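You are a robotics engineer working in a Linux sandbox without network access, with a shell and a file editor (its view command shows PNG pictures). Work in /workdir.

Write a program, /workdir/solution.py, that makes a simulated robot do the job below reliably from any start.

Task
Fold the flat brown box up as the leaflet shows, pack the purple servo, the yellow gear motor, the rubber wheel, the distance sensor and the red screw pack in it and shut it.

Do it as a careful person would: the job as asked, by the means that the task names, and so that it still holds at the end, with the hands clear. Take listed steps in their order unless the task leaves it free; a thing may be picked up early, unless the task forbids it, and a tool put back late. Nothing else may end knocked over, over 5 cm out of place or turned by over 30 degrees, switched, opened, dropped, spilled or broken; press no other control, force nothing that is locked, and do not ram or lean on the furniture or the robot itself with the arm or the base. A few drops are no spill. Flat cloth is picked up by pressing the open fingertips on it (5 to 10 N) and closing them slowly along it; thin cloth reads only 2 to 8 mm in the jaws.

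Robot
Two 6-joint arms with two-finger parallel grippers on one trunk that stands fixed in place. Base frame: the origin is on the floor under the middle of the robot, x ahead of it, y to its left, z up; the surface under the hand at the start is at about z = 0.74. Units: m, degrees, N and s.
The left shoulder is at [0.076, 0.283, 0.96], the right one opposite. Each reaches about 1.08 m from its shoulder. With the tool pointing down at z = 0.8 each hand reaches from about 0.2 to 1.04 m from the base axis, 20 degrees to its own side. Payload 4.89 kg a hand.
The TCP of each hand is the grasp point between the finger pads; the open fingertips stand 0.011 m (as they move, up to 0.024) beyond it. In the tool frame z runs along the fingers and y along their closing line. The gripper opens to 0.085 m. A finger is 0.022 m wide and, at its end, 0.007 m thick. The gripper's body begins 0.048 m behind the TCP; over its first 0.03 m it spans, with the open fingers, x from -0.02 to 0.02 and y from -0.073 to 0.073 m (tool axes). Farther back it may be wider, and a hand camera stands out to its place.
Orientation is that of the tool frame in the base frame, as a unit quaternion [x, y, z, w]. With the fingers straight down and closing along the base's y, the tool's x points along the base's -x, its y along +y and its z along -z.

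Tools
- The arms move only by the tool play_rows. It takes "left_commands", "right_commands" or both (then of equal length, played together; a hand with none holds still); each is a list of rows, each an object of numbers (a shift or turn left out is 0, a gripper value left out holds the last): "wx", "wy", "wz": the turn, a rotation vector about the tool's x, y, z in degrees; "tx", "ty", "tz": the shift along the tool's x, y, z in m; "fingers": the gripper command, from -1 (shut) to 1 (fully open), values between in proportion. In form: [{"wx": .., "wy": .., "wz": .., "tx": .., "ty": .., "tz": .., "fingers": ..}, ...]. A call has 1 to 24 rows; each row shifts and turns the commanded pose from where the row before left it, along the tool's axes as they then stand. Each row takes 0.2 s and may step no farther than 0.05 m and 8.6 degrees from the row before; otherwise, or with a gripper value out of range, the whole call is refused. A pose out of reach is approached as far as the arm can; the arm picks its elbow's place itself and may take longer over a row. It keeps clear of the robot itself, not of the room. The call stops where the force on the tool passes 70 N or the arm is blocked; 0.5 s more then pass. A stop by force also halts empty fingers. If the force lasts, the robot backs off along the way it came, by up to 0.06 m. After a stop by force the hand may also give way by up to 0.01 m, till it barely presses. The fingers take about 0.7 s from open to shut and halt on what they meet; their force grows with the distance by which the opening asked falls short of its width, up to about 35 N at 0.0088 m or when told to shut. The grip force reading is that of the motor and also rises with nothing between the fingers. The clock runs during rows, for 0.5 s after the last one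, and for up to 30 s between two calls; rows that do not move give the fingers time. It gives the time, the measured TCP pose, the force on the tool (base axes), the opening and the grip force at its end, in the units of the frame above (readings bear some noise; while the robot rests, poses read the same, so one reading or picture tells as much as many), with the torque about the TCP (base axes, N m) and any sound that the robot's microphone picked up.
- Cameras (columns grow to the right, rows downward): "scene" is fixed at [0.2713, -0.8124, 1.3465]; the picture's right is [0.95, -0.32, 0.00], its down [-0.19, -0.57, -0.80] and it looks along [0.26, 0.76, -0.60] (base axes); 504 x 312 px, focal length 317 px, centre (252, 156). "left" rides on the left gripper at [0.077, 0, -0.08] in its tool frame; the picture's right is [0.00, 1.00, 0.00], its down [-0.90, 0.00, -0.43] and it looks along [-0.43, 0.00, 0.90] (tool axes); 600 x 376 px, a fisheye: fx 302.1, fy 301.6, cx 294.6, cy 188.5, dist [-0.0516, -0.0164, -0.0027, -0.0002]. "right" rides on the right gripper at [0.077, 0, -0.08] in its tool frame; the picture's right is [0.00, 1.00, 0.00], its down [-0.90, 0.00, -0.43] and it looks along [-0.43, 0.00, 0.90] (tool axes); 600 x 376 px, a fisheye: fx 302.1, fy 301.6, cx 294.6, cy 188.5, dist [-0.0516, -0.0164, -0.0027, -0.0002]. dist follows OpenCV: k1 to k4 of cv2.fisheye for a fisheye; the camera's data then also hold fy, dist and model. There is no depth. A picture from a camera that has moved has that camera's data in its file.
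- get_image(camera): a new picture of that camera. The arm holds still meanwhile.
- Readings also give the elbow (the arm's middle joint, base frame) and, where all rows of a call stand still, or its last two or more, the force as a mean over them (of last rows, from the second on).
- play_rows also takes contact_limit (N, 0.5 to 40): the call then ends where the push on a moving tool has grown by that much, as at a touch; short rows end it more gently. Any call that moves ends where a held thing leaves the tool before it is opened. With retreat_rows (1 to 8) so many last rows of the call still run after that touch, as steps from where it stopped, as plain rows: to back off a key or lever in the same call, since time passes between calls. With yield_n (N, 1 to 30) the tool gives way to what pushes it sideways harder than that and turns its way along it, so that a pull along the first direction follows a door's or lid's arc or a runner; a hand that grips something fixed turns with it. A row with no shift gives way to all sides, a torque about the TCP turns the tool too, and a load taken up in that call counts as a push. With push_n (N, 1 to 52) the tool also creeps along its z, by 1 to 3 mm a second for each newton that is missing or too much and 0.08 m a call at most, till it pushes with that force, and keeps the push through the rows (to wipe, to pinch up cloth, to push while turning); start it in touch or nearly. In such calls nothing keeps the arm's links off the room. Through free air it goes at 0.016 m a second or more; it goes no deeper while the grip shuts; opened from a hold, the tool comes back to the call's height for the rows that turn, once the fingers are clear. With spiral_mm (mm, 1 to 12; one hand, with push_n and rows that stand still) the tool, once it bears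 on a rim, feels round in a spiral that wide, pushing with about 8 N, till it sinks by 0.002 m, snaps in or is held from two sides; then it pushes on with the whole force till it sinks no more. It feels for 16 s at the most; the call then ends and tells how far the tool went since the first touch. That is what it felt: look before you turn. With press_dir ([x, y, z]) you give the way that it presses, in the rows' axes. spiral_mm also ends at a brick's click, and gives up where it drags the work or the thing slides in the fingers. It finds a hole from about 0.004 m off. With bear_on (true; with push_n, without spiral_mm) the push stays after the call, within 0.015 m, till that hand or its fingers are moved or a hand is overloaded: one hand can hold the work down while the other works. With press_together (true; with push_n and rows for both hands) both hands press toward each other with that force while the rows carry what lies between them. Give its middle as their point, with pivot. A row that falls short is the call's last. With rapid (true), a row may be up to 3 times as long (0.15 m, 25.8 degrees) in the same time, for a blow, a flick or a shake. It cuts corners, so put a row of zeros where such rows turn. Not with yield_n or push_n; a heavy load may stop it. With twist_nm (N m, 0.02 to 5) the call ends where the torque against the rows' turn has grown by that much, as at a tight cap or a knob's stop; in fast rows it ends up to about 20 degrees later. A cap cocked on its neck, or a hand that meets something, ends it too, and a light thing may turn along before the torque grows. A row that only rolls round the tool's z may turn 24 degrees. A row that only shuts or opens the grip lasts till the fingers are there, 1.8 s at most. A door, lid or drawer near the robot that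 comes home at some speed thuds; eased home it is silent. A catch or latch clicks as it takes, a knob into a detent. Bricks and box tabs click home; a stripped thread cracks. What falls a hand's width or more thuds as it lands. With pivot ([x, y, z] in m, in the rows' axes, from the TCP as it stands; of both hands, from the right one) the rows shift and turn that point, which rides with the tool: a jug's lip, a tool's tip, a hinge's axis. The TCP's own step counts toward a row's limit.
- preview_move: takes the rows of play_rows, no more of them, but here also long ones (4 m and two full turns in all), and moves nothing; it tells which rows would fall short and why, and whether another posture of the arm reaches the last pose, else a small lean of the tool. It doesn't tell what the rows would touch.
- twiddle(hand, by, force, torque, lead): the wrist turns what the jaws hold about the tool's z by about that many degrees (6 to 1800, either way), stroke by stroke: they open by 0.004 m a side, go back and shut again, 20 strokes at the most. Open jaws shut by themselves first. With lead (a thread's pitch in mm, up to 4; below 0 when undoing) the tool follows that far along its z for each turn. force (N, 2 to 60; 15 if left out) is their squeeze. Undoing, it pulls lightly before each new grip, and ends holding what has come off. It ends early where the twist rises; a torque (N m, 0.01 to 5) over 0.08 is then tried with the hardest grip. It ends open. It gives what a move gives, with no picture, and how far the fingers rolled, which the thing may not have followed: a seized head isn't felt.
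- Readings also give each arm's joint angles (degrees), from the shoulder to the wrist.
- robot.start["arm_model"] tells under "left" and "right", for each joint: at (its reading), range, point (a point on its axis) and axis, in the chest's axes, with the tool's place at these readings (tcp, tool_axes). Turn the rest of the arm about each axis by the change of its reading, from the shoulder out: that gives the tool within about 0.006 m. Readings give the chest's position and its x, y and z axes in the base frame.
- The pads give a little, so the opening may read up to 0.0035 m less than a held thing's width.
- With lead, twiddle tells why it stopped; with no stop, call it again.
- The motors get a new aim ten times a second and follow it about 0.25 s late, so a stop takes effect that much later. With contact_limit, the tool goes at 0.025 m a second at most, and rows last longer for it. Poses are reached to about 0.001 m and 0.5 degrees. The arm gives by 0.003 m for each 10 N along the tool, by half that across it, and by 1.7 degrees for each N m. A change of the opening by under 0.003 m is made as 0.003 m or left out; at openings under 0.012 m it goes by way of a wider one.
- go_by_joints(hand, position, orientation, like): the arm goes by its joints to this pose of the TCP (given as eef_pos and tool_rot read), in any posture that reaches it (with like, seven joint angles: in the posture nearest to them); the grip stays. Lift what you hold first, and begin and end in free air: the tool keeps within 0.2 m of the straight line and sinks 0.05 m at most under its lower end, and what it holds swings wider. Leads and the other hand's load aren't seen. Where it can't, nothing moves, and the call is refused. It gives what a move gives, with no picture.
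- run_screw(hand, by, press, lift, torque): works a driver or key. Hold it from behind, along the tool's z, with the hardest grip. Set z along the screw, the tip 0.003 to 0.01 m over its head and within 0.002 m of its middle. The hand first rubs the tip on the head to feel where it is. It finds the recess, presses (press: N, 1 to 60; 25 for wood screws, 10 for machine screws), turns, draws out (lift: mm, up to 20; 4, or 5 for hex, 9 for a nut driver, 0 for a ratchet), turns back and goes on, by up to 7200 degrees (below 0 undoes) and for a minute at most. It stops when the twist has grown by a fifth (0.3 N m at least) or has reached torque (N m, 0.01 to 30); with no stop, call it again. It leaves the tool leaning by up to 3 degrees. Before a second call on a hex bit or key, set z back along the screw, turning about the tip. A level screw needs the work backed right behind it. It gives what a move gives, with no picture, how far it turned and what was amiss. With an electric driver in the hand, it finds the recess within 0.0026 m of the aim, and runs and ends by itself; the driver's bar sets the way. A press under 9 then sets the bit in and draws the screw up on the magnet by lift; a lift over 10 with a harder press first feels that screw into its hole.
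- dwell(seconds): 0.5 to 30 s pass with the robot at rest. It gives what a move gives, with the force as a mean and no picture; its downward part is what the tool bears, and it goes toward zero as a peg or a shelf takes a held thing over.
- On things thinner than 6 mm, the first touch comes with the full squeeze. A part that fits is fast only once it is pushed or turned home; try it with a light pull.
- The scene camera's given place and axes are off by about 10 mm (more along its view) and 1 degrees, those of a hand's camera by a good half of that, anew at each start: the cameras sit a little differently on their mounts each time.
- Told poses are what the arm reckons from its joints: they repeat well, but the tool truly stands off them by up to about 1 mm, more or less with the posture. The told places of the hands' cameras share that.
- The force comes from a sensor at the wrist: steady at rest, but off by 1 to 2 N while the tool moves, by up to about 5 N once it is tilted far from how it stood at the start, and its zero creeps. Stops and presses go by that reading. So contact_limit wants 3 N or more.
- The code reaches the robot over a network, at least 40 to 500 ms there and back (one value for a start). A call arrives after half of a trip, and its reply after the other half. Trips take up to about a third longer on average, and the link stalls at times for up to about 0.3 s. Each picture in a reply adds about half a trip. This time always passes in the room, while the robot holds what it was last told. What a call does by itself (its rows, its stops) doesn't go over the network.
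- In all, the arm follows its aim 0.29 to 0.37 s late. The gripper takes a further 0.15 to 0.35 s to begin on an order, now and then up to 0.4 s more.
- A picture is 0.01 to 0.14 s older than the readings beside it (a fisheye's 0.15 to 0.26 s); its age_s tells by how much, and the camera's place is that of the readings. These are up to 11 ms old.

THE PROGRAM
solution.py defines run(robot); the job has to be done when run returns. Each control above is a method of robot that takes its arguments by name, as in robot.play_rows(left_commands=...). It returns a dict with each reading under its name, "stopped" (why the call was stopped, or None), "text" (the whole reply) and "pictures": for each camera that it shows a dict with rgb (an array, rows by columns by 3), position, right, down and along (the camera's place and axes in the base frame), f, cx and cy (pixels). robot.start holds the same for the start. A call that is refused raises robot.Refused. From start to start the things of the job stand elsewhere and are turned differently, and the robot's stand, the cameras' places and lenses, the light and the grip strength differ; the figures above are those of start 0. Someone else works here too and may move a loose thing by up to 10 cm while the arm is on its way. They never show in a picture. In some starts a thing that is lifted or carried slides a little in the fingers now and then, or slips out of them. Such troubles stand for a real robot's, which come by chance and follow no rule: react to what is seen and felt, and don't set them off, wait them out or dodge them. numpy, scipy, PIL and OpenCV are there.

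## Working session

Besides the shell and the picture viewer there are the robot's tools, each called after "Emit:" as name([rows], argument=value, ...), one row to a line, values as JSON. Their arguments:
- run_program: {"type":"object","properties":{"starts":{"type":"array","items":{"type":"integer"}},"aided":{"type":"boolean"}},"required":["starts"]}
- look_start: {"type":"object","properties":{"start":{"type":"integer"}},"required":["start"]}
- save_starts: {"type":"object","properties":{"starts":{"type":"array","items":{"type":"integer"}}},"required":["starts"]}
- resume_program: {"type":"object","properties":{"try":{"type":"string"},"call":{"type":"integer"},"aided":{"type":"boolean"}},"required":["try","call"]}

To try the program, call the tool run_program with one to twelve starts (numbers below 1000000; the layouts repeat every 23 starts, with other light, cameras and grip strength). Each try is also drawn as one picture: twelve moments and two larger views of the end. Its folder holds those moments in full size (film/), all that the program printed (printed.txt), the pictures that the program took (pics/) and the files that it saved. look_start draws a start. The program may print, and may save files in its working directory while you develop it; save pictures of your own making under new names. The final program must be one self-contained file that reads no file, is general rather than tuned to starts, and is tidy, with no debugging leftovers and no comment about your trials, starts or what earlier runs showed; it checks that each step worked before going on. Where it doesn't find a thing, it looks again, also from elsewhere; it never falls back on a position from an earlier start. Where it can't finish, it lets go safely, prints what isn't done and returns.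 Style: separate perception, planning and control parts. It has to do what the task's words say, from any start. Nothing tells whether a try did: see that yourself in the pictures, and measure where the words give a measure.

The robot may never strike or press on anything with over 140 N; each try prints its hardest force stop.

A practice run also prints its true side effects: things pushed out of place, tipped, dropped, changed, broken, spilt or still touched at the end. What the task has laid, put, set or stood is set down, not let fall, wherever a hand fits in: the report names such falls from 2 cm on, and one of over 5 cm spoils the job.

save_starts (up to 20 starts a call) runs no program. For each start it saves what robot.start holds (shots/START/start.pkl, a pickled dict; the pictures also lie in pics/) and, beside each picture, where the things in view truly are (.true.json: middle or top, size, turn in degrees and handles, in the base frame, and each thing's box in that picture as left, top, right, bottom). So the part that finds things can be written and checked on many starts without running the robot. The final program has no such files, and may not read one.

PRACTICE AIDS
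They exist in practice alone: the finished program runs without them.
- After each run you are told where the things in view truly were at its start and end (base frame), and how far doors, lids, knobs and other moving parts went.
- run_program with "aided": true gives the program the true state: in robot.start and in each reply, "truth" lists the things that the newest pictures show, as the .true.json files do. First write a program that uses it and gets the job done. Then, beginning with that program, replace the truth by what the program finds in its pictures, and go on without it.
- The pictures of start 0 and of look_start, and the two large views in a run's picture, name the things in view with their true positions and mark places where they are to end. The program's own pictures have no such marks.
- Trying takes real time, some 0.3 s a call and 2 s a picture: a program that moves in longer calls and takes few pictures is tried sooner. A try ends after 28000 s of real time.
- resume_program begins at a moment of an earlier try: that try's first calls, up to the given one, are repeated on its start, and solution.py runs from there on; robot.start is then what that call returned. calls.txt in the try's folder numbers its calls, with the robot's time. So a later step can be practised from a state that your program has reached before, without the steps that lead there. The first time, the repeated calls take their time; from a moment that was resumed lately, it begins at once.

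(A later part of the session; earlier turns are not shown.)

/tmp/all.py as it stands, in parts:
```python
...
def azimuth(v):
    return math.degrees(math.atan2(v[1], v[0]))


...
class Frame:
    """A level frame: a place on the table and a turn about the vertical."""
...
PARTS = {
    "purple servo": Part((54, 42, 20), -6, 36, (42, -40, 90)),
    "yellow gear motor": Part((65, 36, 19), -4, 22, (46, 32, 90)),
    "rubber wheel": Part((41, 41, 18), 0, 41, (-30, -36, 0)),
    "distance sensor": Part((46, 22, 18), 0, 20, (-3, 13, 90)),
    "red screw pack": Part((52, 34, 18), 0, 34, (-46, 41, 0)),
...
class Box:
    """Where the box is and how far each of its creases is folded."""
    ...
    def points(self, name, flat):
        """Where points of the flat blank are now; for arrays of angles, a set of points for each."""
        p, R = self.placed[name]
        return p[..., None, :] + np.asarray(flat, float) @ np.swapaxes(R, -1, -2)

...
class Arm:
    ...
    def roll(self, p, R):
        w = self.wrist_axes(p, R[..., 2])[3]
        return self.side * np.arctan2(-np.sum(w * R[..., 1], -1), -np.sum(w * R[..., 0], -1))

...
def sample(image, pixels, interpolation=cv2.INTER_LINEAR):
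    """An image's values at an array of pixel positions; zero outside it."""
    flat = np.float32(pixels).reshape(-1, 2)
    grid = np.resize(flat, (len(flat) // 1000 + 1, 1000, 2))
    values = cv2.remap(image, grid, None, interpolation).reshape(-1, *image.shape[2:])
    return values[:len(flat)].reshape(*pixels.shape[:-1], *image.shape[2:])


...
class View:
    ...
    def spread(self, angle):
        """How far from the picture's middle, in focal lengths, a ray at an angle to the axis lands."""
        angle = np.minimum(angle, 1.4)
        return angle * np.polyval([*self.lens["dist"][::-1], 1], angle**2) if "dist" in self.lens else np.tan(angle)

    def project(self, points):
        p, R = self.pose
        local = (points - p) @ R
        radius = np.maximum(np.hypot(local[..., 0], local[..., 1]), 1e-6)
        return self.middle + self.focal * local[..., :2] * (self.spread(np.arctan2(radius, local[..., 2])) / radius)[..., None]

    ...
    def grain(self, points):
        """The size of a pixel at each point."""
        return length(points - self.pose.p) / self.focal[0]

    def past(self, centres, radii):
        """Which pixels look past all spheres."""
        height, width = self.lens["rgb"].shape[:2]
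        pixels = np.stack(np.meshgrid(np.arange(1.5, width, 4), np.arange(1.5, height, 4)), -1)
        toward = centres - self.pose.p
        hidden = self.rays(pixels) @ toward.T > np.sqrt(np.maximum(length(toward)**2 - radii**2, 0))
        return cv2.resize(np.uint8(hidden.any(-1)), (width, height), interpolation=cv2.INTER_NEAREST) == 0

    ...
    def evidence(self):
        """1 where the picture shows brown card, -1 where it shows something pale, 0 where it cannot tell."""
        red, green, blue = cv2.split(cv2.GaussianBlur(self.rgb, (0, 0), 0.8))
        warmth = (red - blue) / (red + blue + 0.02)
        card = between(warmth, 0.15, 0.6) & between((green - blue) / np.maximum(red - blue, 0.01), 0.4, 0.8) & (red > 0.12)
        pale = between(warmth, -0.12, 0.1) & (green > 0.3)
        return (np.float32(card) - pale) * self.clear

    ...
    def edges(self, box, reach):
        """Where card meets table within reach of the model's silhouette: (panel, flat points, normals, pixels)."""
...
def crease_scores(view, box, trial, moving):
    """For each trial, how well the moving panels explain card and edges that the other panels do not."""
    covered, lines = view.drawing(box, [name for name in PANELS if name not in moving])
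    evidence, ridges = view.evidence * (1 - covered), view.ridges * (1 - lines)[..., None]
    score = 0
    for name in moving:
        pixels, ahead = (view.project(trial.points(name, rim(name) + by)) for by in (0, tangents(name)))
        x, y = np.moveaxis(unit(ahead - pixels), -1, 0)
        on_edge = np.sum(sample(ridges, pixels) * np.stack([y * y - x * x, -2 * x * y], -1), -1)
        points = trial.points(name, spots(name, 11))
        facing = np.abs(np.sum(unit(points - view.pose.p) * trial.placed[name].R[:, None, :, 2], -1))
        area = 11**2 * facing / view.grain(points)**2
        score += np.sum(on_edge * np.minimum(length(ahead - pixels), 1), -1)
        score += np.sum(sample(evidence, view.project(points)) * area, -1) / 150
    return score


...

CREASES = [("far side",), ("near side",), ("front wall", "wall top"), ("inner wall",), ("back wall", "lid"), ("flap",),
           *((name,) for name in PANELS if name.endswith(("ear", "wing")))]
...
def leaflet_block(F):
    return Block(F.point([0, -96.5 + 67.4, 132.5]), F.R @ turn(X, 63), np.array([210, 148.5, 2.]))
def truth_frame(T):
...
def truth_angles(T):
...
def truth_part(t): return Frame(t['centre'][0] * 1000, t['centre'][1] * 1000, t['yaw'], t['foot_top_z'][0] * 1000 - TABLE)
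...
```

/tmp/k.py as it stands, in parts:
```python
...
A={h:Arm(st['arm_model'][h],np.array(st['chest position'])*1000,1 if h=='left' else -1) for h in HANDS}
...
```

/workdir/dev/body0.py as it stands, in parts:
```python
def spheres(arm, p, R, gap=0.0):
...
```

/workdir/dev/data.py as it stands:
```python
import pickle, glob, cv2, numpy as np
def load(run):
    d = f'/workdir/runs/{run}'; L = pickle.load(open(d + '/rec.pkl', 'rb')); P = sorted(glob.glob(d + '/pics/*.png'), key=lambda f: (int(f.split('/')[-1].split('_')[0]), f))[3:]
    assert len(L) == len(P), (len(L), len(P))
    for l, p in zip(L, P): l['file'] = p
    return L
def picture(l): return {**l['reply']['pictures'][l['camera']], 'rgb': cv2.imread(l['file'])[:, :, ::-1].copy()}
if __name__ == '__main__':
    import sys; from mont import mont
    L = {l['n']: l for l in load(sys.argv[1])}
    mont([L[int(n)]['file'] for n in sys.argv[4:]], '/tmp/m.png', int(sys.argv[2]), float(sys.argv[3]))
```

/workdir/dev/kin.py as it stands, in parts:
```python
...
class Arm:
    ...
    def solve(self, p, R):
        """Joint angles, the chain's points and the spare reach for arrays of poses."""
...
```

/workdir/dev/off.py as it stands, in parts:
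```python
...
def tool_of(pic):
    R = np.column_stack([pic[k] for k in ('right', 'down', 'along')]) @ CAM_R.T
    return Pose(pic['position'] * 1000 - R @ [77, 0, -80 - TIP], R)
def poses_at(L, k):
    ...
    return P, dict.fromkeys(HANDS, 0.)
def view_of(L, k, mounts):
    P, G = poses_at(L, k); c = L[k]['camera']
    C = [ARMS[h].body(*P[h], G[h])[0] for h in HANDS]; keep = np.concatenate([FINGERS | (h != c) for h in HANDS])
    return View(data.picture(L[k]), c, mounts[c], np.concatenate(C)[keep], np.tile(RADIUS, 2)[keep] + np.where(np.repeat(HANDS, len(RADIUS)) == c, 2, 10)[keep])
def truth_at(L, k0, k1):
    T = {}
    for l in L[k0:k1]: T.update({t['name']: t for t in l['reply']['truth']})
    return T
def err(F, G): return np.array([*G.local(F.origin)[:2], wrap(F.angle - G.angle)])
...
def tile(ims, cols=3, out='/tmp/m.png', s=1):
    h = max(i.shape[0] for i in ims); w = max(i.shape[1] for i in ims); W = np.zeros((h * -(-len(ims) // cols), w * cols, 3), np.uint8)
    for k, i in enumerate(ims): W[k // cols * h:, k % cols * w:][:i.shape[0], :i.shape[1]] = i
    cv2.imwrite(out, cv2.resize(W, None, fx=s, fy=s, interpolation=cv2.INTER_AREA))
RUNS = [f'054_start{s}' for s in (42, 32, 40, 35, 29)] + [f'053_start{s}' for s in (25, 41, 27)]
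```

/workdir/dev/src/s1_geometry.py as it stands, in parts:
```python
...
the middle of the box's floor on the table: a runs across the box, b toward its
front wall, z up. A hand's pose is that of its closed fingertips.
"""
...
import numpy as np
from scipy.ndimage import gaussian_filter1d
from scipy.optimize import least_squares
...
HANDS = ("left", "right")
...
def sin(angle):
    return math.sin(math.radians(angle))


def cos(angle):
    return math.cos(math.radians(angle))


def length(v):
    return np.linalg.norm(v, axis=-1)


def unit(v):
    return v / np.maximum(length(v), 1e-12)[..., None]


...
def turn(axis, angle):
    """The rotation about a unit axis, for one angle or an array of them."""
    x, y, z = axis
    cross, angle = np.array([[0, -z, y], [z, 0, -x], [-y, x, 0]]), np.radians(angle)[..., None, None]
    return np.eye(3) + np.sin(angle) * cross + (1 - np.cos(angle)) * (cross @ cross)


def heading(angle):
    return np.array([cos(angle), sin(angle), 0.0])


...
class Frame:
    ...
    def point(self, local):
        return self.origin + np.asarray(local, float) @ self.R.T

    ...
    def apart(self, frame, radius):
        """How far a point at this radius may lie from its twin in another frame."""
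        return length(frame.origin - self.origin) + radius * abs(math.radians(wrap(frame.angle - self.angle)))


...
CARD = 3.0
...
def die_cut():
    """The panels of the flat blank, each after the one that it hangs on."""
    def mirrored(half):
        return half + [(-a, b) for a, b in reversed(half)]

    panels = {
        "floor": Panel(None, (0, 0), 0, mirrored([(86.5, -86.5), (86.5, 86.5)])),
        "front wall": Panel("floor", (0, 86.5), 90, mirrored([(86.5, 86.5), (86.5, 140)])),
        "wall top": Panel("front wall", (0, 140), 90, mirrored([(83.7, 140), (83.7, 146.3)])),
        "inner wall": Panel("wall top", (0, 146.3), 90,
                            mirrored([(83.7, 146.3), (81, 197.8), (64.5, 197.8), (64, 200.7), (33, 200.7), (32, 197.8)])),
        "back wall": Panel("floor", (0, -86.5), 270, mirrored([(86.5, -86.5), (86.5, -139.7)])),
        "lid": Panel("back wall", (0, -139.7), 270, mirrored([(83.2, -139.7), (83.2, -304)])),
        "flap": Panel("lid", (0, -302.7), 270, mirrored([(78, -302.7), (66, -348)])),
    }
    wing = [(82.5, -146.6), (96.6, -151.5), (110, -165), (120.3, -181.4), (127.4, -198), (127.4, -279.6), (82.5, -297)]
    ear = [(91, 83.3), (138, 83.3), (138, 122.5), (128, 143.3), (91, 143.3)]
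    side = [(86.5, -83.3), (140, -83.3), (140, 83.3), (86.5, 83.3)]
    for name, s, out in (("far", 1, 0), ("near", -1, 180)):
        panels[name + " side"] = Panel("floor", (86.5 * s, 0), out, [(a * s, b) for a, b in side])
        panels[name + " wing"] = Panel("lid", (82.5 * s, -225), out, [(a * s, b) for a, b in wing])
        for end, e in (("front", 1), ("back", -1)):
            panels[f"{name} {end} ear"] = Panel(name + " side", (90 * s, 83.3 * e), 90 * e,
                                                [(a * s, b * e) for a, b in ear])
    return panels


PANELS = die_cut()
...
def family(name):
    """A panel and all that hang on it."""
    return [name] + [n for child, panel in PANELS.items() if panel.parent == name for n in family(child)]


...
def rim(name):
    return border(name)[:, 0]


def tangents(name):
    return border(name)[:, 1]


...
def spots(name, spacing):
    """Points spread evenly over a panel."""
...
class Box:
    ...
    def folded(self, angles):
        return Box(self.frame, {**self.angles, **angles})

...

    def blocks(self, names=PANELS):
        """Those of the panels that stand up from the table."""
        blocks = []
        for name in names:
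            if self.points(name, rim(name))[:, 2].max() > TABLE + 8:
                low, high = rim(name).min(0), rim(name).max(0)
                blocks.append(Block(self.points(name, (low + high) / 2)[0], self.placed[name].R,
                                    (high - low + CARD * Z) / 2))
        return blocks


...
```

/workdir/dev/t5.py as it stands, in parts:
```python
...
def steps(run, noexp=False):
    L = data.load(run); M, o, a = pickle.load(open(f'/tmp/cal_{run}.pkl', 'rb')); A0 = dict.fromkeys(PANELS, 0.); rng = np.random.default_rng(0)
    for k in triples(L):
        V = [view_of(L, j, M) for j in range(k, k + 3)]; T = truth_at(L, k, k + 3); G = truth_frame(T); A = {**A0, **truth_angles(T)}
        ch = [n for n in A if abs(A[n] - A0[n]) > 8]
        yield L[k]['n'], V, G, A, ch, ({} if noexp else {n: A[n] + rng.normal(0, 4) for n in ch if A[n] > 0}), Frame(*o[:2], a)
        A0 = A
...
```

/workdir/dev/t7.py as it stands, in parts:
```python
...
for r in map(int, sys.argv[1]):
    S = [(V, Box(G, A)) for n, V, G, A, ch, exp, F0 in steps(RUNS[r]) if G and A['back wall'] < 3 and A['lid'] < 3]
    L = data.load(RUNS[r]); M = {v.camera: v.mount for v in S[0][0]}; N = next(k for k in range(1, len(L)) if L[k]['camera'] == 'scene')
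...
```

```bash
cd /workdir/dev; cat > t8.py <<'E'
from t5 import *
r = int(sys.argv[1]); c = sys.argv[2]
S = [(n, V, Box(G, A)) for n, V, G, A, ch, exp, F0 in steps(RUNS[r]) if G and A['back wall'] < 3 and A['lid'] < 3]
L = data.load(RUNS[r]); M = {v.camera: v.mount for v in S[0][1]}; N = next(k for k in range(1, len(L)) if L[k]['camera'] == 'scene')
S.insert(0, (0, [view_of(L, k, M) for k in range(N)], Box(truth_frame(truth_at(L, 0, N))))); m0 = M[c].copy()
for n, V, B in S[:16]:
    for v in V:
        if v.camera != c: continue
        M[c][:] = m0
        for reach in (8, 4):
            e = [(B.points(k, f), nn, px) for k, f, nn, px in v.edges(B, reach)]
            P, nn, px = map(np.concatenate, zip(*e))
            def res(x):
                M[c][:] = x
                return np.r_[np.sum((v.project(P) - px) * nn, 1) / np.hypot(.6, .6 / v.grain(P)), (x - m0) / (5, 5, 5, 1, 1, 1)]
            x = least_squares(res, M[c].copy(), loss='cauchy').x; rr = res(x)
        T = tool_of(v.lens)
        if len(P) > 60: print(n, len(P), f'{np.median(abs(rr)):.2f}', x, 'base', v.told.R @ (x - m0)[:3], v.told.R @ (x - m0)[3:], 'tip', T.p.round(), 'az', round(azimuth(T.R[:, 0])), 'lean', round(math.degrees(math.acos(-T.R[2, 2]))))
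E
python3 t8.py 1 left
```

```text
0 201 0.15 [ 4.88  7.92 10.57  0.06 -0.18 -0.24] base [2.75 1.28 1.99] [ 0.08  0.2  -0.13] tip [ 419.  200. 1070.] az 180 lean 1
0 176 0.18 [ 3.68  9.65 11.65  0.26 -0.17 -0.25] base [ 4.7  -0.72  1.77] [ 0.15  0.38 -0.11] tip [ 560.  121. 1069.] az 170 lean 1Traceback (most recent call last):
  File "/workdir/dev/t8.py", line 18, in <module>
    if len(P) > 60: print(n, len(P), f'{np.median(abs(rr)):.2f}', x, 'base', v.told.R @ (x - m0)[:3], v.told.R @ (x - m0)[3:], 'tip', T.p.round(), 'az', round(azimuth(T.R[:, 0])), 'lean', round(math.degrees(math.acos(-T.R[2, 2]))))
                                                                                                                                                                                                               ~~~~~~~~~^^^^^^^^^^^^
ValueError: math domain error
```

```bash
cd /workdir/dev; sed -i 's/math.acos(-T.R\[2, 2\])/math.acos(min(1,-T.R[2, 2]))/' t8.py; python3 t8.py 1 left; grep -n "plan\|^#" ../runs/054_start32/log.txt | head -12
```

```text
0 201 0.15 [ 4.88  7.92 10.57  0.06 -0.18 -0.24] base [2.75 1.28 1.99] [ 0.08  0.2  -0.13] tip [ 419.  200. 1070.] az 180 lean 1
0 176 0.18 [ 3.68  9.65 11.65  0.26 -0.17 -0.25] base [ 4.7  -0.72  1.77] [ 0.15  0.38 -0.11] tip [ 560.  121. 1069.] az 170 lean 1
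0 119 0.14 [ 1.17  8.91 14.07  0.15 -0.24 -0.25] base [-1.93 -5.34 -0.72] [ 0.29  0.01 -0.14] tip [ 464. -277.  911.] az 95 lean 0
0 184 0.19 [ 3.62  6.16 12.35 -0.03 -0.22 -0.24] base [ 1.9   0.21 -0.35] [ 0.03  0.12 -0.14] tip [ 459. -228.  910.] az -175 lean 0
0 106 0.10 [ 5.1   8.3  13.42  0.   -0.11 -0.25] base [-1.9   4.14 -0.4 ] [-0.16  0.12 -0.08] tip [ 450. -128.  909.] az -85 lean 1
0 126 0.14 [ 7.84  8.55 10.56  0.02 -0.29 -0.3 ] base [3.3  4.24 2.29] [-0.05  0.16 -0.11] tip [ 399.  480. 1071.] az 180 lean 0
0 124 0.12 [ 7.55  8.17 10.8   0.04 -0.29 -0.34] base [3.06 3.95 1.91] [-0.06  0.18 -0.08] tip [ 400.  480. 1070.] az 180 lean 0
0 128 0.13 [ 7.16  7.73 10.38 -0.02 -0.24 -0.33] base [2.49 3.56 2.1 ] [-0.01  0.12 -0.07] tip [ 401.  480. 1070.] az 180 lean 0
40 156 0.11 [ 2.65  8.35 14.83 -0.19 -0.27 -0.39] base [-4.01 -3.42  0.61] [-0.01  0.06 -0.05] tip [ 500. -124.  874.] az 51 lean 25
58 171 0.19 [ 2.66  8.76 14.66 -0.18 -0.2  -0.47] base [-4.12 -3.49  1.01] [0.02 0.07 0.05] tip [ 500. -123.  870.] az 50 lean 25
63 144 0.12 [ 2.75  8.22 15.53 -0.25 -0.05 -0.41] base [-5.21  0.33 -2.32] [-0.13  0.1   0.09] tip [607. -88. 870.] az 6 lean 0
81 131 0.16 [ 2.45  9.23 15.07 -0.09 -0.02 -0.35] base [-5.92  0.56 -1.54] [-0.17 -0.07  0.04] tip [573. -91. 869.] az 6 lean 0
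86 146 0.32 [ 2.42  8.21 12.93  0.08 -0.13 -0.43] base [ 1.72 -3.6   1.23] [0.18 0.13 0.07] tip [588. -22. 869.] az 133 lean 18
99 184 0.25 [ 2.37  7.72 13.08  0.02 -0.28 -0.4 ] base [ 1.5  -3.45  0.8 ] [ 0.07  0.16 -0.05] tip [514.  -0. 869.] az 133 lean 18
104 158 0.19 [ 1.47  9.08 14.78 -0.04 -0.25 -0.25] base [-4.77 -3.8   0.49] [ 0.06 -0.1  -0.14] tip [298. -54. 869.] az 59 lean 18
117 212 0.25 [ 1.58  9.44 14.79 -0.04 -0.1  -0.42] base [-4.85 -4.04  0.72] [ 0.06 -0.09  0.09] tip [369. -14. 869.] az 58 lean 18
122 189 0.35 [ 1.08  9.43 13.95  0.06 -0.01 -0.45] base [-1.96 -5.42  2.  ] [ 0.21 -0.05  0.18] tip [450. -98. 869.] az 96 lean 25
136 155 0.21 [ 1.53  9.25 14.27  0.1  -0.19 -0.39] base [-1.53 -5.51  1.64] [0.25 0.02 0.01] tip [450. -97. 869.] az 96 lean 25
142 151 0.24 [ 1.77  7.67 12.99  0.1  -0.14 -0.27] base [ 1.42 -3.52  1.24] [ 0.25  0.11 -0.03] tip [ 453. -128.  869.] az 141 lean 25
155 123 0.21 [ 1.38  7.   12.87 -0.09 -0.13 -0.18] base [ 0.8  -3.5   0.78] [ 0.19 -0.09 -0.08] tip [ 453. -127.  869.] az 141 lean 25
160 72 0.18 [ 1.9  13.07 14.7   1.22 -0.22 -0.21] base [-0.76 -9.28  0.53] [ 1.36  0.08 -0.18] tip [432.  85. 870.] az 96 lean 1
184 120 0.44 [ 1.29  8.43 13.66  0.1  -0.24 -0.52] base [-1.87 -4.71 -0.56] [0.23 0.12 0.1 ] tip [436.  66. 869.] az 95 lean 0
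189 104 0.35 [ 0.79  8.33 13.6   0.02 -0.13 -0.61] base [-2.34 -4.67 -0.55] [0.16 0.05 0.22] tip [433.  73. 869.] az 96 lean 0
23: plan ns r at -158,0,7 z0.0,0.0,-1.0 aid 50,0 z-0.3,-0.3,-0.9
39:#60 94s ns=82 @451,-128,5.7
42: plan fs l at 158,25,7 z0.0,0.0,-1.0 aid -50,30 z0.4,-0.0,-0.9
58:#83 134s fs=82 @451,-128,5.7
61: plan ffe l at 147,91,13 z0.2,-0.2,-1.0 aid 0,0 z0.0,0.4,-0.9
72:#101 172s ffe=74 @452,-128,5.5
75: plan nfe l at -148,89,13 z-0.2,-0.2,-1.0 aid 0,-50 z0.3,0.3,-0.9
86:#119 204s nfe=75 @452,-128,5.8
89: plan fbe r at 147,-93,13 z0.3,0.1,-1.0 aid 0,30 z-0.0,-0.4,-0.9
101:#138 240s fbe=52 @453,-128,5.7
105: plan nbe r at -148,-89,13 z-0.2,0.2,-1.0 aid 0,0 z0.3,-0.3,-0.9
116:#157 282s nbe=54 @453,-129,5.7
```

```bash
cd /workdir/dev; cat > src/s3_perception.py <<'E'
# ------------------------------------------------------ perception: pictures

CAMERAS = ("scene", *HANDS)
# A rig holds how each camera truly sits (shift and turn, in its told axes), and the inverse covariance of that.
Rig = namedtuple("Rig", "mounts certainty")
TOLD_RIG = Rig(np.zeros((3, 6)), np.diag(np.array([7, 7, 14, 0.7, 0.7, 0.7] + 2 * [4, 4, 8, 0.4, 0.4, 0.4])**-2))
POSE_ERROR = 0.7    # how far an arm may stand off its told pose


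def between(value, low, high):
    return (value > low) & (value < high)


def dot(a, b):
    return np.sum(a * b, -1)


def sample(image, pixels, interpolation=cv2.INTER_LINEAR):
    """An image's values at an array of pixel positions; zero outside it."""
    flat = np.float32(pixels).reshape(-1, 2)
    grid = np.resize(flat, (len(flat) // 1000 + 1, 1000, 2))
    values = cv2.remap(image, grid, None, interpolation).reshape(-1, *image.shape[2:])
    return values[:len(flat)].reshape(*pixels.shape[:-1], *image.shape[2:])


def faces(name):
    """A panel's outline on either face of the card."""
    return np.stack([rim(name) - CARD / 2 * Z, rim(name) + CARD / 2 * Z])


class View:
    """One picture with its camera; spheres stand for the robot's body, which hides things in it."""

    def __init__(self, picture, camera, rig, centres, radii):
        self.lens, self.camera = picture, CAMERAS.index(camera)
        self.focal = np.array([picture["f"], picture.get("fy", picture["f"])])
        self.middle = np.array([picture["cx"], picture["cy"]])
        self.mount(rig.mounts)
        self.clear = self.past(centres, radii)
        rgb = np.float32(picture["rgb"])
        seen = rgb[self.clear] if self.clear.mean() > 0.1 else rgb.reshape(-1, 3)
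        white = np.median(seen[seen[:, 2] >= np.percentile(seen[:, 2], 88)], axis=0)
        self.rgb = rgb / np.maximum(white, 40)

    def mount(self, mounts, error=0.0):
        told = np.column_stack([self.lens[axis] for axis in ("right", "down", "along")])
        shift, twist = mounts[self.camera].reshape(2, 3)
        self.eye = np.array(self.lens["position"]) * 1000 + told @ shift + error
        self.axes = told @ cv2.Rodrigues(np.radians(twist))[0]

    def spread(self, angle):
        """How far from the picture's middle, in focal lengths, a ray at an angle to the axis lands."""
        angle = np.minimum(angle, 1.4)
        return angle * np.polyval([*self.lens["dist"][::-1], 1], angle**2) if "dist" in self.lens else np.tan(angle)

    def project(self, points):
        local = (points - self.eye) @ self.axes
        radius = np.maximum(np.hypot(local[..., :1], local[..., 1:2]), 1e-6)
        return self.middle + self.focal * local[..., :2] * self.spread(np.arctan2(radius, local[..., 2:])) / radius

    def rays(self, pixels):
        offset, angles = (pixels - self.middle) / self.focal, np.linspace(0, 1.3, 400)
        angle = np.interp(length(offset), self.spread(angles), angles)[..., None]
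        return np.concatenate([unit(offset) * np.sin(angle), np.cos(angle)], -1) @ self.axes.T

    def grain(self, points):
        """The size of a pixel at each point."""
        return length(points - self.eye) / self.focal[0]

    def past(self, centres, radii):
        """Which pixels look past all spheres."""
        height, width = self.lens["rgb"].shape[:2]
        pixels = np.stack(np.meshgrid(np.arange(1.5, width, 4), np.arange(1.5, height, 4)), -1)
        toward = centres - self.eye
        hidden = self.rays(pixels) @ toward.T > np.sqrt(np.maximum(length(toward)**2 - radii**2, 0))
        return cv2.resize(np.uint8(hidden.any(-1)), (width, height), interpolation=cv2.INTER_NEAREST) == 0

    @functools.cached_property
    def evidence(self):
        """1 where the picture shows brown card, -1 where it shows something pale, 0 where it cannot tell."""
        red, green, blue = cv2.split(cv2.GaussianBlur(self.rgb, (0, 0), 0.8))
        warmth, hue = (red - blue) / (red + blue + 0.02), (green - blue) / np.maximum(red - blue, 0.01)
        card = between(warmth, 0.15, 0.6) & between(hue, 0.4, 0.8) & (red > 0.12)
        pale = between(warmth, -0.12, 0.1) & (green > 0.3)
        return (np.float32(card) - pale) * self.clear

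    @functools.cached_property
    def ridges(self):
        """How plainly an edge runs through each pixel on card, as a vector at twice the angle of its normal."""
        down, right = np.gradient(cv2.GaussianBlur(np.log(self.rgb[..., 1] + 0.08), (0, 0), 0.7))
        tensor = cv2.GaussianBlur(cv2.merge([right**2 - down**2, 2 * right * down, right**2 + down**2]), (0, 0), 1.3)
        on_card = cv2.dilate(np.uint8(self.evidence > 0), np.ones((5, 5))) * self.clear
        return tensor[..., :2] * (on_card / (tensor[..., 2] + 0.05**2))[..., None]

    def drawing(self, box, names=PANELS):
        """Where the named panels would cover the picture, and where their edges would run."""
        canvas = np.zeros(self.clear.shape, np.uint8)
        polygons = [np.int32(16 * face) for name in names for face in self.project(box.points(name, faces(name)))]
        for polygon in polygons:
            cv2.fillPoly(canvas, [polygon], 1, shift=4)
        return canvas, cv2.polylines(0 * canvas, polygons, True, 1, 4, shift=4)

    def silhouette(self, box):
        """The model's points on the box's silhouette, their panels, and their outward normals in the picture."""
        uncovered, found = 1 - self.drawing(box)[0], []
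        for name, side in itertools.product(PANELS, (1, -1)):
            points = box.points(name, faces(name))
            pixels = self.project(points)
            normal = unit((self.project(box.points(name, faces(name)[0] + tangents(name))) - pixels[0])[:, ::-1] * (side, -side))
            outer = np.argmax(dot(pixels, normal), 0), np.arange(len(normal))
            free = sample(uncovered, pixels[outer] + 3 * normal, cv2.INTER_NEAREST) > 0
            found.append((points[outer][free], np.full(free.sum(), name), normal[free]))
        return [np.concatenate(column) for column in zip(*found)]

    def edges(self, box, reach):
        """Those silhouette points that have card meeting the table within reach, with how many pixels off."""
        points, panels, normals = self.silhouette(box)
        steps = np.arange(-32, 32.1, 0.5)
        lines = self.project(points)[:, None] + steps[:, None] * normals[:, None]
        kinds = sample(self.evidence, lines)
        drop = -gaussian_filter1d(sample(self.rgb[..., 0] - self.rgb[..., 2], lines), 1.6, order=1)
        peaks = ((np.abs(steps) < np.minimum(1.5 + reach / self.grain(points), 29)[:, None])
                 & (np.roll(kinds, 5, 1) > 0.5) & (np.roll(kinds, -6, 1) < -0.5)
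                 & (drop >= np.roll(drop, 1, 1)) & (drop > np.roll(drop, -1, 1)))
        rows = np.flatnonzero(peaks.any(1))
        best = np.argmax(np.where(peaks, drop, -1), 1)[rows]
        low, top, high = (drop[rows, best + k] for k in (-1, 0, 1))
        return points[rows], panels[rows], normals[rows], steps[best] + 0.25 * (high - low) / (2 * top - low - high)


# ------------------------------------------------------- perception: the box

# The creases that are searched together, parents first.
CREASES = [("far side",), ("near side",), ("front wall", "wall top"), ("inner wall",), ("back wall", "lid"), ("flap",),
           *((name,) for name in PANELS if name.endswith(("ear", "wing")))]
Fit = namedtuple("Fit", "box rig matched")
TUNE = {"w": 1.0, "slip": 0.7, "frame": 4}


def best_frame(views, points, signs, frame, stages):
    """Searches round a frame, in ever finer stages (reach, step, swing, its step), for points to lie on card."""
    for reach, step, swing, swing_step in stages:
        offsets = np.arange(-reach, reach + 0.1, step)
        shifts = np.array(list(itertools.product(offsets, offsets, [0])))
        found = []
        for angle in np.arange(-swing, swing + 0.1, swing_step):
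            placed = frame.point(points @ turn(Z, angle).T + shifts[:, None])
            score = sum(sample(view.evidence, view.project(placed)) @ signs for view in views)
            score -= 1e-3 * (length(shifts) + 3 * abs(angle))
            found.append((score.max(), frame.moved(*shifts[np.argmax(score), :2], angle)))
        score, frame = max(found, key=lambda candidate: candidate[0])
    return score, frame


def search_box(box, views, stages, spacing=30):
    points = box.frame.local(np.concatenate([box.points(name, spots(name, spacing)) for name in PANELS]))
    return Box(best_frame(views, points, np.ones(len(points)), box.frame, stages)[1], box.angles)


def agreement(box, views):
    return sum(np.sum(view.evidence * view.drawing(box)[0]) for view in views)


def fit_box(start, views, rig, reaches, leeway):
    """Fits the box's frame and the rig to the edges seen; creases and the arms' poses may give a little."""
    creases = [name for name, angle in start.angles.items() if abs(angle) > 3]
    spread = np.array([leeway, leeway, leeway / 3] + [3.0] * len(creases) + [TUNE["slip"]] * 3 * len(views))
    prior = block_diag(rig.certainty, np.diag(spread**-2))
    x, box = np.zeros(len(prior)), start
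    mounts, shift, folds, errors = np.split(x, [18, 21, 21 + len(creases)])
    for view in views:
        view.mount(rig.mounts)
    for reach in reaches:
        certainty, pull, matched = prior.copy(), -prior @ x, 0
        for k, view in enumerate(views):
            points, panels, normals, miss = view.edges(box, reach)
            slope = np.stack([dot(view.project(points + axis) - view.project(points), normals) for axis in (X, Y, Z)], -1)

            def torque(pivot):
                return np.radians(np.cross(points - pivot, slope))

            effect = np.zeros((len(points), len(x)))
            effect[:, 6 * view.camera:][:, :6] = -np.hstack([slope @ view.axes, torque(view.eye) @ view.axes])
            effect[:, 18:21] = np.column_stack([slope @ start.frame.R[:, :2], torque(box.frame.origin) @ Z])
            for j, name in enumerate(creases):
                hinge, axis = box.hinge(name)
                effect[:, 21 + j] = torque(hinge) @ axis * np.isin(panels, family(name))
            effect[:, 21 + len(creases) + 3 * k:][:, :3] = -slope
            noise = np.hypot(0.6, 0.6 / view.grain(points))
            weight = TUNE["w"] / (noise**2 + (miss / max(reach / 4, 1))**2)
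            certainty += effect.T * weight @ effect
            pull += effect.T * weight @ miss
            matched += np.sum(np.abs(miss) < noise)
        x += np.linalg.solve(certainty, pull)
        box = Box(start.frame.moved(*shift), {**start.angles, **{n: start.angles[n] + by for n, by in zip(creases, folds)}})
        for view, error in zip(views, errors.reshape(-1, 3)):
            view.mount(rig.mounts + mounts.reshape(3, 6), error)
    learnt = Rig(rig.mounts + mounts.reshape(3, 6), np.linalg.inv(np.linalg.inv(certainty)[:18, :18]))
    fit_box.last = box
    return Fit(Box(box.frame, start.angles), learnt, matched)


def crease_scores(view, box, trials, moving):
    """For each trial, how well the moving panels explain card and edges that the other panels do not."""
    covered, lines = view.drawing(box, [name for name in PANELS if name not in moving])
    evidence, ridges = view.evidence * (1 - covered), view.ridges * (1 - lines)[..., None]
    score = 0
    for name in moving:
        pixels, ahead = (view.project(trials.points(name, rim(name) + by)) for by in (0, tangents(name)))
        x, y = np.moveaxis(unit(ahead - pixels), -1, 0)
        on_edge = dot(sample(ridges, pixels), np.stack([y * y - x * x, -2 * x * y], -1))
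        points = trials.points(name, spots(name, 11))
        area = np.abs(dot(unit(points - view.eye), trials.placed[name].R[:, None, :, 2])) * (11 / view.grain(points))**2
        score += dot(on_edge, np.minimum(length(ahead - pixels), 1)) + dot(sample(evidence, view.project(points)), area) / 150
    return score


def fit_creases(box, views, names, likely):
    """Tries all angles of a crease, or of two in a row; those near the likely ones have a head start."""
    ranges = [np.arange(-60 if "ear" in name else 0, 115, 1.5 * len(names)) for name in names]
    grid = np.array(list(itertools.product(*ranges)))
    score = np.max([lead / (1 + (length(grid - [angles[name] for name in names]) / 8)**2) for lead, angles in likely], 0)
    score += sum(crease_scores(view, box, box.folded(dict(zip(names, grid.T))), family(names[0])) for view in views)
    return box.folded(dict(zip(names, grid[np.argmax(score)])))


def track_box(last, views, rig, loose, expected):
    """Fits the box where it was and where it may have been moved to, reading the loose creases anew."""
    guess = last.folded(expected)
    moved = search_box(guess, views, [(120, 20, 30, 10), (15, 5, 6, 2)])
    starts = [guess, moved] if agreement(moved, views) > 1.05 * agreement(guess, views) else [guess]
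    fits = []
    for box in starts:
        for reaches in ((18, 12, 8, 5), (5, 3)):
            box = fit_box(box, views, rig, reaches, 20).box
            for names in CREASES:
                if set(names) & {name for parent in loose for name in family(parent)}:
                    box = fit_creases(box, views, names, [(5, last.angles), (6, guess.angles)])
        if last.frame.apart(box.frame, 150) < 8:
            box = Box(last.frame, box.angles)
        fit = fit_box(box, views, rig, (8, 4, 3, 3), TUNE["frame"])
        fits.append((agreement(fit.box, views) * (1 if fits else 1.03), fit))
    return max(fits, key=lambda candidate: candidate[0])[1]
E
python3 - <<'E'
s=open('/workdir/dev/src/s1_geometry.py').read()
s=s.replace("from scipy.ndimage","from scipy.linalg import block_diag\nfrom scipy.ndimage")
s=s.replace('''    def blocks(self, names=PANELS):''','''    def hinge(self, name):
        """A point on a panel's crease, and the axis that it folds about."""
        panel = PANELS[name]
        return self.points(name, [*panel.hinge, CARD / 2]), self.placed[name].R @ heading(panel.out - 90)

    def blocks(self, names=PANELS):''')
open('/workdir/dev/src/s1_geometry.py','w').write(s)
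s=open('/workdir/dev/off.py').read()
s=s.replace("def view_of(L, k, mounts):","def view_of(L, k, rig=TOLD_RIG):").replace("c, mounts[c],","c, rig,")
s+='''
def survey(run):
    L = data.load(run); N = next((k for k in range(1, len(L)) if L[k]['camera'] == 'scene'), len(L))
    return [view_of(L, k) for k in range(N)], truth_at(L, 0, N)
'''
open('/workdir/dev/off.py','w').write(s)
E
cat > t4.py <<'E'
from off import *
for run in RUNS:
    V, T = survey(run); G = truth_frame(T); out = []; t0 = time.time()
    for w, sl in ((1, .01), (1, .7), (.3, .7), (1, 1.5)):
        TUNE.update(w=w, slip=sl)
        f = fit_box(Box(G), V, TOLD_RIG, (30, 20, 12, 8, 5, 4, 3, 3), 50); out.append(err(f.box.frame, G))
        if (w, sl) == (1, .7): pickle.dump((tuple(f.rig), f.box.frame.origin, f.box.frame.angle), open(f'/tmp/cal_{run}.pkl', 'wb')); m = f.rig.mounts
    print(run, *out, f'{time.time() - t0:.1f}s'); print('    ', *m[1:])
E
python3 t4.py
```

```text
054_start42 [ 0.79 -0.55 -0.04] [ 0.82 -0.71  0.  ] [ 0.76 -0.6  -0.01] [ 0.92 -0.85  0.02] 3.0s
     [  3.94  -1.45 -14.15   0.01  -0.16   0.31] [-0.15  0.11 -8.67  0.23 -0.45  0.13]
054_start32 [-0.51 -0.35  0.14] [ 0.31 -0.75  0.05] [ 0.29 -0.66  0.06] [ 0.22 -0.91  0.08] 2.8s
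     [ 4.49  7.99 12.49  0.04 -0.27 -0.34] [ 1.06  1.19 -5.62 -0.69 -0.32  0.73]
054_start40 [ 1.03 -0.54 -0.26] [ 0.21 -0.81 -0.15] [ 0.18 -0.76 -0.17] [ 0.24 -1.   -0.17] 2.9s
     [-1.33  5.87  2.14 -0.22 -0.13 -0.18] [  5.56   1.8  -20.12   0.24   0.51  -0.2 ]
054_start35 [-0.02 -1.79 -0.4 ] [ 0.04 -1.8  -0.3 ] [ 0.05 -1.78 -0.33] [ 0.13 -2.04 -0.28] 2.9s
     [ 4.28  1.29  1.1  -0.12 -0.11  0.18] [ 8.06  1.15 -5.07 -0.61 -0.07  0.13]
054_start29 [ 0.29  0.1  -0.11] [ 0.37  0.02 -0.12] [ 0.37  0.05 -0.12] [ 0.36  0.03 -0.09] 3.0s
     [-0.88  2.57  1.44  0.25 -0.54  0.33] [-1.08 -1.67  4.4  -0.23 -0.37 -0.28]
053_start25 [ 1.22 -0.21  0.11] [ 1.41 -0.52  0.18] [ 1.39 -0.48  0.17] [ 1.45 -0.53  0.16] 1.9s
     [ 3.21  1.62 -8.58 -0.71  0.44 -0.11] [-0.79 -4.9  -5.93 -0.31 -0.09 -0.27]
053_start41 [-0.66 -1.05 -0.32] [-1.42 -1.21 -0.27] [-1.19 -1.3  -0.28] [-1.36 -1.12 -0.23] 1.9s
     [  3.42   3.51 -10.28   0.36   0.08   0.04] [-3.26 -2.58 -5.55  0.18 -0.13 -0.3 ]
053_start27 [-0.07  2.3  -0.02] [ 0.55  1.81 -0.06] [ 0.4   2.02 -0.04] [ 0.75  1.43 -0.04] 1.8s
     [ 0.2  -2.28 -1.15 -0.01 -0.16  0.07] [ 6.4   2.27  1.75  0.25 -0.47 -0.44]
```

```bash
cd /workdir/dev; cat > t5.py <<'E'
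from off import *
def ab(n): return ''.join(w[0] for w in n.split()) + ('g' if n.endswith('wing') else '')
def triples(L):
    return [k for k in range(1, len(L) - 2) if [l['camera'] for l in L[k:k + 3]] == ['scene', 'left', 'right'] and L[k + 2]['n'] - L[k]['n'] == 2]
def cal(run):
    M, o, a = pickle.load(open(f'/tmp/cal_{run}.pkl', 'rb')); return Rig(*M), Frame(*o[:2], a)
def steps(run, noexp=False):
    L = data.load(run); A0 = dict.fromkeys(PANELS, 0.); rng = np.random.default_rng(0); rig = cal(run)[0]; K = triples(L); S = []
    for k in K:
        T = truth_at(L, k, k + 3); S.append((truth_frame(T), truth_angles(T)))
    for i, k in enumerate(K):
        V = [view_of(L, j, rig) for j in range(k, k + 3)]; G, A = S[i]; A = {**A0, **A}
        if 'back wall' not in S[i][1] and A['lid'] > 25 and A['back wall'] < 10: A['back wall'] = 36
        ch = [n for n in A if abs(A[n] - A0[n]) > 8]
        if 'lid' in ch or 'back wall' in ch: ch = list({*ch, 'lid', 'back wall'})
        yield L[k]['n'], V, G, A, ch, ({} if noexp else {n: A[n] + rng.normal(0, 4) for n in ch if A[n] > 0}), T
        A0 = A
if __name__ == '__main__':
  for a in sys.argv[2:]:
    if '=' in a: TUNE[a.split('=')[0]] = float(a.split('=')[1])
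  for run in [RUNS[int(i)] for i in sys.argv[1]]:
    rig, F0 = cal(run); B = Box(F0); print(run); E = []; t0 = time.time()
    for n, V, G, A, ch, exp, T in steps(run, 'n' in sys.argv[2:]):
        if G and B.frame.apart(G, 100) > 25 and 'm' not in sys.argv[2:]: B = Box(G.moved(3, -3, 1), B.angles)
        if A['inner wall'] > 90:
            B = B.folded({k: 90. for k in PANELS if k.endswith(("side", "front ear", "front wall", "wall top", "inner wall"))})
            ch = [c for c in ch if 'back' in c or c in family('lid')]; exp = {k: v for k, v in exp.items() if k in ch}
        if A['back wall'] > 70 and A['lid'] < 70: B = B.folded({'back wall': 90, 'lid': 59}); ch = []; exp = {}
        if A['lid'] > 80: B = B.folded({'flap': 90})
        f = track_box(B, V, rig, ch, exp); B = f.box
        if 'x' not in sys.argv[2:]: rig = f.rig
        bad = ' '.join(f'{ab(k)}={B.angles[k]:.0f}/{A[k]:.0f}' for k in ch if abs(B.angles[k] - A[k]) > 3.5)
        e = err(B.frame, G) if G else np.zeros(3); E.append(e)
        if (bad or np.abs(e * (1, 1, 2.5)).max() > 2.5) and 'q' not in sys.argv: print(n, ' '.join(f'{x:.1f}' for x in e), f.matched, bad)
    print('mean', np.mean(E, 0), 'sd', np.std(E, 0), 'max', np.abs(E).max(0), f'{(time.time() - t0) / len(E):.1f}s')
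E
export OMP_NUM_THREADS=1 OPENBLAS_NUM_THREADS=1; python3 t5.py 012 > /tmp/a.txt & python3 t5.py 34 > /tmp/b.txt; wait; cat /tmp/a.txt /tmp/b.txt
```

```text
054_start42
202 1.1 -1.1 -0.1 226 wt=72/62
225 0.7 -1.1 -0.3 213 wt=54/50
268 0.5 -0.5 0.1 232 iw=60/52
439 2.0 -0.8 -0.5 509 l=12/17
mean [ 1.02 -0.48 -0.05] sd [0.49 0.67 0.16] max [1.98 2.06 0.52] 0.4s
054_start32
184 0.0 -0.6 -0.3 327 wt=69/65
415 -2.1 1.2 0.5 180 l=33/29
434 -1.5 3.5 0.5 157 
mean [ 0.18 -0.14 -0.04] sd [0.86 0.88 0.21] max [2.12 3.51 0.51] 0.4s
054_start40
271 1.0 -0.7 0.0 360 wt=72/66
324 3.2 -0.1 -0.4 316 
475 1.3 0.0 0.0 448 l=12/17
mean [ 1.12 -0.37 -0.06] sd [0.66 0.52 0.13] max [3.21 1.4  0.38] 0.4s
054_start35
183 -0.1 -1.5 -0.1 274 wt=72/64
244 -0.1 -1.1 -0.0 328 iw=12/16
410 -1.3 -1.0 0.2 376 l=12/17
534 0.6 -1.5 0.0 381 f=105/91
mean [ 0.17 -1.3  -0.06] sd [0.47 0.53 0.13] max [1.25 2.49 0.27] 0.4s
054_start29
178 0.4 -0.2 -0.0 257 wt=24/20
381 2.7 -0.8 -0.7 353 l=12/18 bw=3/-1
mean [ 0.6  -0.12 -0.15] sd [0.57 0.38 0.14] max [2.68 1.14 0.65] 0.4s
```

```bash
cd /workdir/dev; python3 - <<'E'
s=open('/workdir/dev/src/s3_perception.py').read()
old=s[s.index('    ranges = [np.arange(-60'):s.index('def track_box')]
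new='''    ranges = [np.arange(-60 if "ear" in name else 0, 115, 3.0) for name in names]
    for _ in range(2):
        grid = np.array(list(itertools.product(*ranges)))
        score = np.max([lead / (1 + (length(grid - [angles[n] for n in names]) / 8)**2) for lead, angles in likely], 0)
        score += sum(crease_scores(view, box, box.folded(dict(zip(names, grid.T))), family(names[0])) for view in views)
        best = grid[np.argmax(score)]
        ranges = [angle + np.arange(-7 if angle else 0, 8) for angle in best]
    return box.folded(dict(zip(names, best)))


'''
s=s.replace(old,new)
open('/workdir/dev/src/s3_perception.py','w').write(s)
s=open('/workdir/dev/t5.py').read()
s=s.replace("        f = track_box(","        if 'j' in sys.argv: r = np.random.default_rng(n); B = Box(B.frame.moved(*(heading(r.uniform(0, 360)) * r.uniform(10, 100))[:2], r.uniform(-20, 20)), B.angles)\n        f = track_box(")
open('/workdir/dev/t5.py','w').write(s)
E
export OMP_NUM_THREADS=1 OPENBLAS_NUM_THREADS=1; python3 t5.py 01234 n m > /tmp/a.txt & python3 t5.py 01234 j > /tmp/b.txt; wait; cat /tmp/a.txt; echo; cat /tmp/b.txt
```

```text
054_start42
202 1.1 -1.1 -0.1 227 wt=70/62
225 0.7 -1.1 -0.3 215 wt=54/50
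268 0.5 -0.5 0.1 233 iw=59/52
mean [ 1.   -0.47 -0.05] sd [0.52 0.68 0.17] max [2.12 2.06 0.52] 0.4s
054_start32
184 0.0 -0.6 -0.3 327 wt=70/65
mean [ 0.18 -0.28 -0.04] sd [0.87 0.6  0.22] max [2.16 2.08 0.63] 0.5s
054_start40
169 0.6 -0.9 0.2 365 ffe=-25/-29
324 3.2 -0.1 -0.4 317 
mean [ 1.1  -0.34 -0.06] sd [0.65 0.59 0.13] max [3.19 1.77 0.37] 0.4s
054_start35
183 -0.2 -1.6 -0.2 297 wt=71/64
206 0.5 -2.0 -0.0 291 fw=42/47
244 -0.1 -1.1 -0.0 292 iw=0/16
mean [ 0.16 -1.3  -0.06] sd [0.44 0.53 0.13] max [1.17 2.49 0.25] 0.4s
054_start29
178 0.5 -0.8 -0.0 278 wt=4/20
381 2.7 -0.8 -0.6 344 
402 0.8 0.5 -0.2 228 l=34/29 bw=32/36
mean [ 0.62 -0.09 -0.15] sd [0.57 0.54 0.13] max [2.67 1.78 0.63] 0.5s

054_start42
173 1.1 -1.1 0.1 316 ns=60/64
202 1.1 -1.1 -0.1 227 wt=70/62
268 0.6 -0.7 0.0 233 iw=62/52
329 1.3 0.3 -0.1 196 nbe=57/88
562 2.3 -0.5 -0.1 412 f=86/90
mean [ 1.09 -0.45 -0.07] sd [0.55 0.72 0.17] max [2.27 2.09 0.55] 0.7s
054_start32
184 0.0 -0.6 -0.3 324 wt=70/65
415 -2.7 0.6 0.8 187 
mean [ 0.17 -0.28 -0.03] sd [0.97 0.6  0.26] max [2.66 2.09 0.79] 0.8s
054_start40
169 0.6 -0.9 0.2 365 ffe=-25/-29
187 1.1 -0.4 -0.1 412 ffe=82/75
324 3.3 -0.1 -0.4 312 
495 2.5 0.2 -0.2 302 
611 0.2 -0.3 0.1 363 f=85/89
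mean [ 1.07 -0.33 -0.04] sd [0.67 0.59 0.16] max [3.34 1.74 0.5 ] 0.7s
054_start35
154 0.5 -1.9 -0.2 283 nbe=56/52
183 -0.2 -1.7 -0.2 301 wt=69/64
206 0.5 -2.1 -0.0 288 fw=42/47
mean [ 0.2  -1.34 -0.06] sd [0.53 0.54 0.16] max [1.49 2.5  0.4 ] 0.8s
054_start29
178 0.5 -0.8 -0.0 280 wt=6/20
381 3.1 -0.9 -0.7 374 l=14/18
387 -1.2 4.4 0.1 183 
mean [ 0.62 -0.03 -0.17] sd [0.7  0.86 0.17] max [3.08 4.42 0.72] 0.9s
```

```bash
cd /workdir/dev; cat > t9.py <<'E'
from t5 import *
import json
ims = []
u, w = np.meshgrid(np.arange(-230, 230.), np.arange(170, -170, -1.))
for run in RUNS[:5]:
    V, T = survey(run); rig = cal(run)[0]; B = leaflet_block(truth_part(T['box leaflet'])); acc = wt = 1e-30
    P = B.centre + np.stack([u, w, 0 * u], -1) @ B.R.T
    for v in V:
        v.mount(rig.mounts); uv = v.project(P)
        k = sample(np.float32(v.clear & (v.rgb[..., 0] > .15)), uv, cv2.INTER_NEAREST) * (np.maximum(unit(v.eye - P) @ B.R[:, 2], 0) / v.grain(P)) ** 6
        acc = acc + sample(v.rgb, uv, cv2.INTER_CUBIC) * k[..., None]; wt = wt + k
    ims.append(np.uint8(np.clip(acc / wt[..., None] * 230, 0, 255))[:, :, ::-1])
tile(ims)
for s in range(23):
    T = {t['name']: t for c in CAMERAS for t in (lambda d: d if isinstance(d, list) else d.get('things', d))(json.load(open(f'/workdir/shots/{s}/pics/000_{c}.true.json')))}
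    f = lambda n: (T[n]['centre'][:2], T[n]['yaw']) if n in T else None
    print(s, f('flat brown box'), f('box leaflet'), np.round([T[n]['centre'][:2] for n in PARTS if n in T], 2).T.tolist())
E
python3 t9.py
```

```text
0 ([0.423, -0.108], 172.0) ([0.817, -0.257], -87.0) [[0.5, 0.73, 0.6, 0.71, 0.63], [0.16, 0.21, 0.21, 0.03, -0.0]]
1 ([0.432, -0.228], -176.0) ([0.781, -0.47], -84.0) [[0.32, 0.4, 0.55, 0.65, 0.64], [0.01, 0.03, 0.04, -0.05, -0.2]]
2 ([0.632, -0.138], -123.0) None [[0.57, 0.39, 0.44, 0.75, 0.62], [0.1, -0.02, 0.04, 0.12, 0.19]]
3 ([0.437, -0.19], 160.0) ([0.786, -0.393], -94.0) [[0.3, 0.53, 0.38, 0.68, 0.62], [0.08, 0.16, 0.11, -0.04, 0.08]]
4 ([0.739, -0.155], 168.0) None [[0.6, 0.98, 0.71, 0.94, 0.78], [0.09, -0.02, 0.1, -0.12, 0.12]]
5 ([0.46, -0.107], 175.0) ([0.829, -0.309], -95.0) [[0.45, 0.69, 0.65, 0.57, 0.77], [0.16, 0.1, -0.06, 0.14, 0.04]]
6 ([0.364, -0.032], 175.0) ([0.805, -0.186], -91.0) [[0.32, 0.41, 0.62, 0.55, 0.62], [0.21, 0.22, 0.16, 0.17, -0.04]]
7 ([0.494, -0.218], 171.0) ([0.829, -0.413], -81.0) [[0.35, 0.43, 0.58, 0.66, 0.68], [0.11, 0.07, 0.1, 0.11, -0.01]]
8 ([0.44, -0.162], 157.0) ([0.713, -0.357], -98.0) [[0.36, 0.7, 0.48, 0.55, 0.68], [0.09, 0.09, 0.09, 0.14, 0.01]]
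9 ([0.449, -0.127], -174.0) ([0.729, -0.348], -86.0) [[0.33, 0.6, 0.31, 0.45, 0.66], [0.21, 0.08, 0.07, 0.14, -0.02]]
10 ([0.322, -0.077], 179.0) ([0.699, -0.22], -74.0) [[0.27, 0.43, 0.54, 0.53, 0.61], [0.18, 0.15, 0.12, 0.19, 0.1]]
11 ([0.4, -0.16], -178.0) ([0.708, -0.365], -76.0) [[0.32, 0.47, 0.6, 0.46, 0.62], [0.12, 0.1, -0.04, 0.18, 0.14]]
12 ([0.438, -0.157], 165.0) ([0.827, -0.313], -86.0) [[0.5, 0.71, 0.6, 0.62, 0.69], [0.14, -0.03, 0.06, 0.17, 0.05]]
13 ([0.47, -0.079], 175.0) ([0.742, -0.321], -90.0) [[0.48, 0.33, 0.55, 0.69, 0.65], [0.19, 0.11, 0.17, 0.07, 0.14]]
14 ([0.484, -0.104], -171.0) ([0.797, -0.369], -87.0) [[0.38, 0.45, 0.66, 0.72, 0.56], [0.14, 0.16, 0.05, -0.11, 0.16]]
15 ([0.4, -0.164], -179.0) ([0.724, -0.359], -77.0) [[0.26, 0.65, 0.45, 0.58, 0.64], [0.11, 0.11, 0.15, 0.15, -0.04]]
16 ([0.444, -0.041], 166.0) ([0.813, -0.274], -96.0) [[0.42, 0.65, 0.68, 0.77, 0.66], [0.25, 0.01, 0.08, 0.07, 0.21]]
17 ([0.369, -0.162], 167.0) ([0.686, -0.358], -76.0) [[0.27, 0.26, 0.69, 0.59, 0.5], [0.15, 0.06, 0.07, -0.07, 0.16]]
18 ([0.651, -0.154], -103.0) None [[0.42, 0.51, 0.39, 0.63, 0.57], [0.0, 0.11, -0.05, 0.14, 0.22]]
19 ([0.395, -0.163], 166.0) ([0.637, -0.346], -95.0) [[0.49, 0.37, 0.65, 0.57, 0.5], [0.15, 0.16, 0.12, 0.16, 0.07]]
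20 ([0.414, -0.138], 165.0) ([0.754, -0.295], -80.0) [[0.33, 0.63, 0.65, 0.51, 0.43], [0.11, 0.14, 0.04, 0.11, 0.12]]
21 ([0.482, -0.203], -173.0) ([0.77, -0.306], -101.0) [[0.43, 0.67, 0.61, 0.53, 0.58], [0.09, 0.01, 0.23, 0.07, 0.15]]
22 ([0.443, -0.217], -159.0) None [[0.3, 0.43, 0.68, 0.66, 0.7], [-0.0, 0.05, 0.08, -0.18, -0.09]]
```

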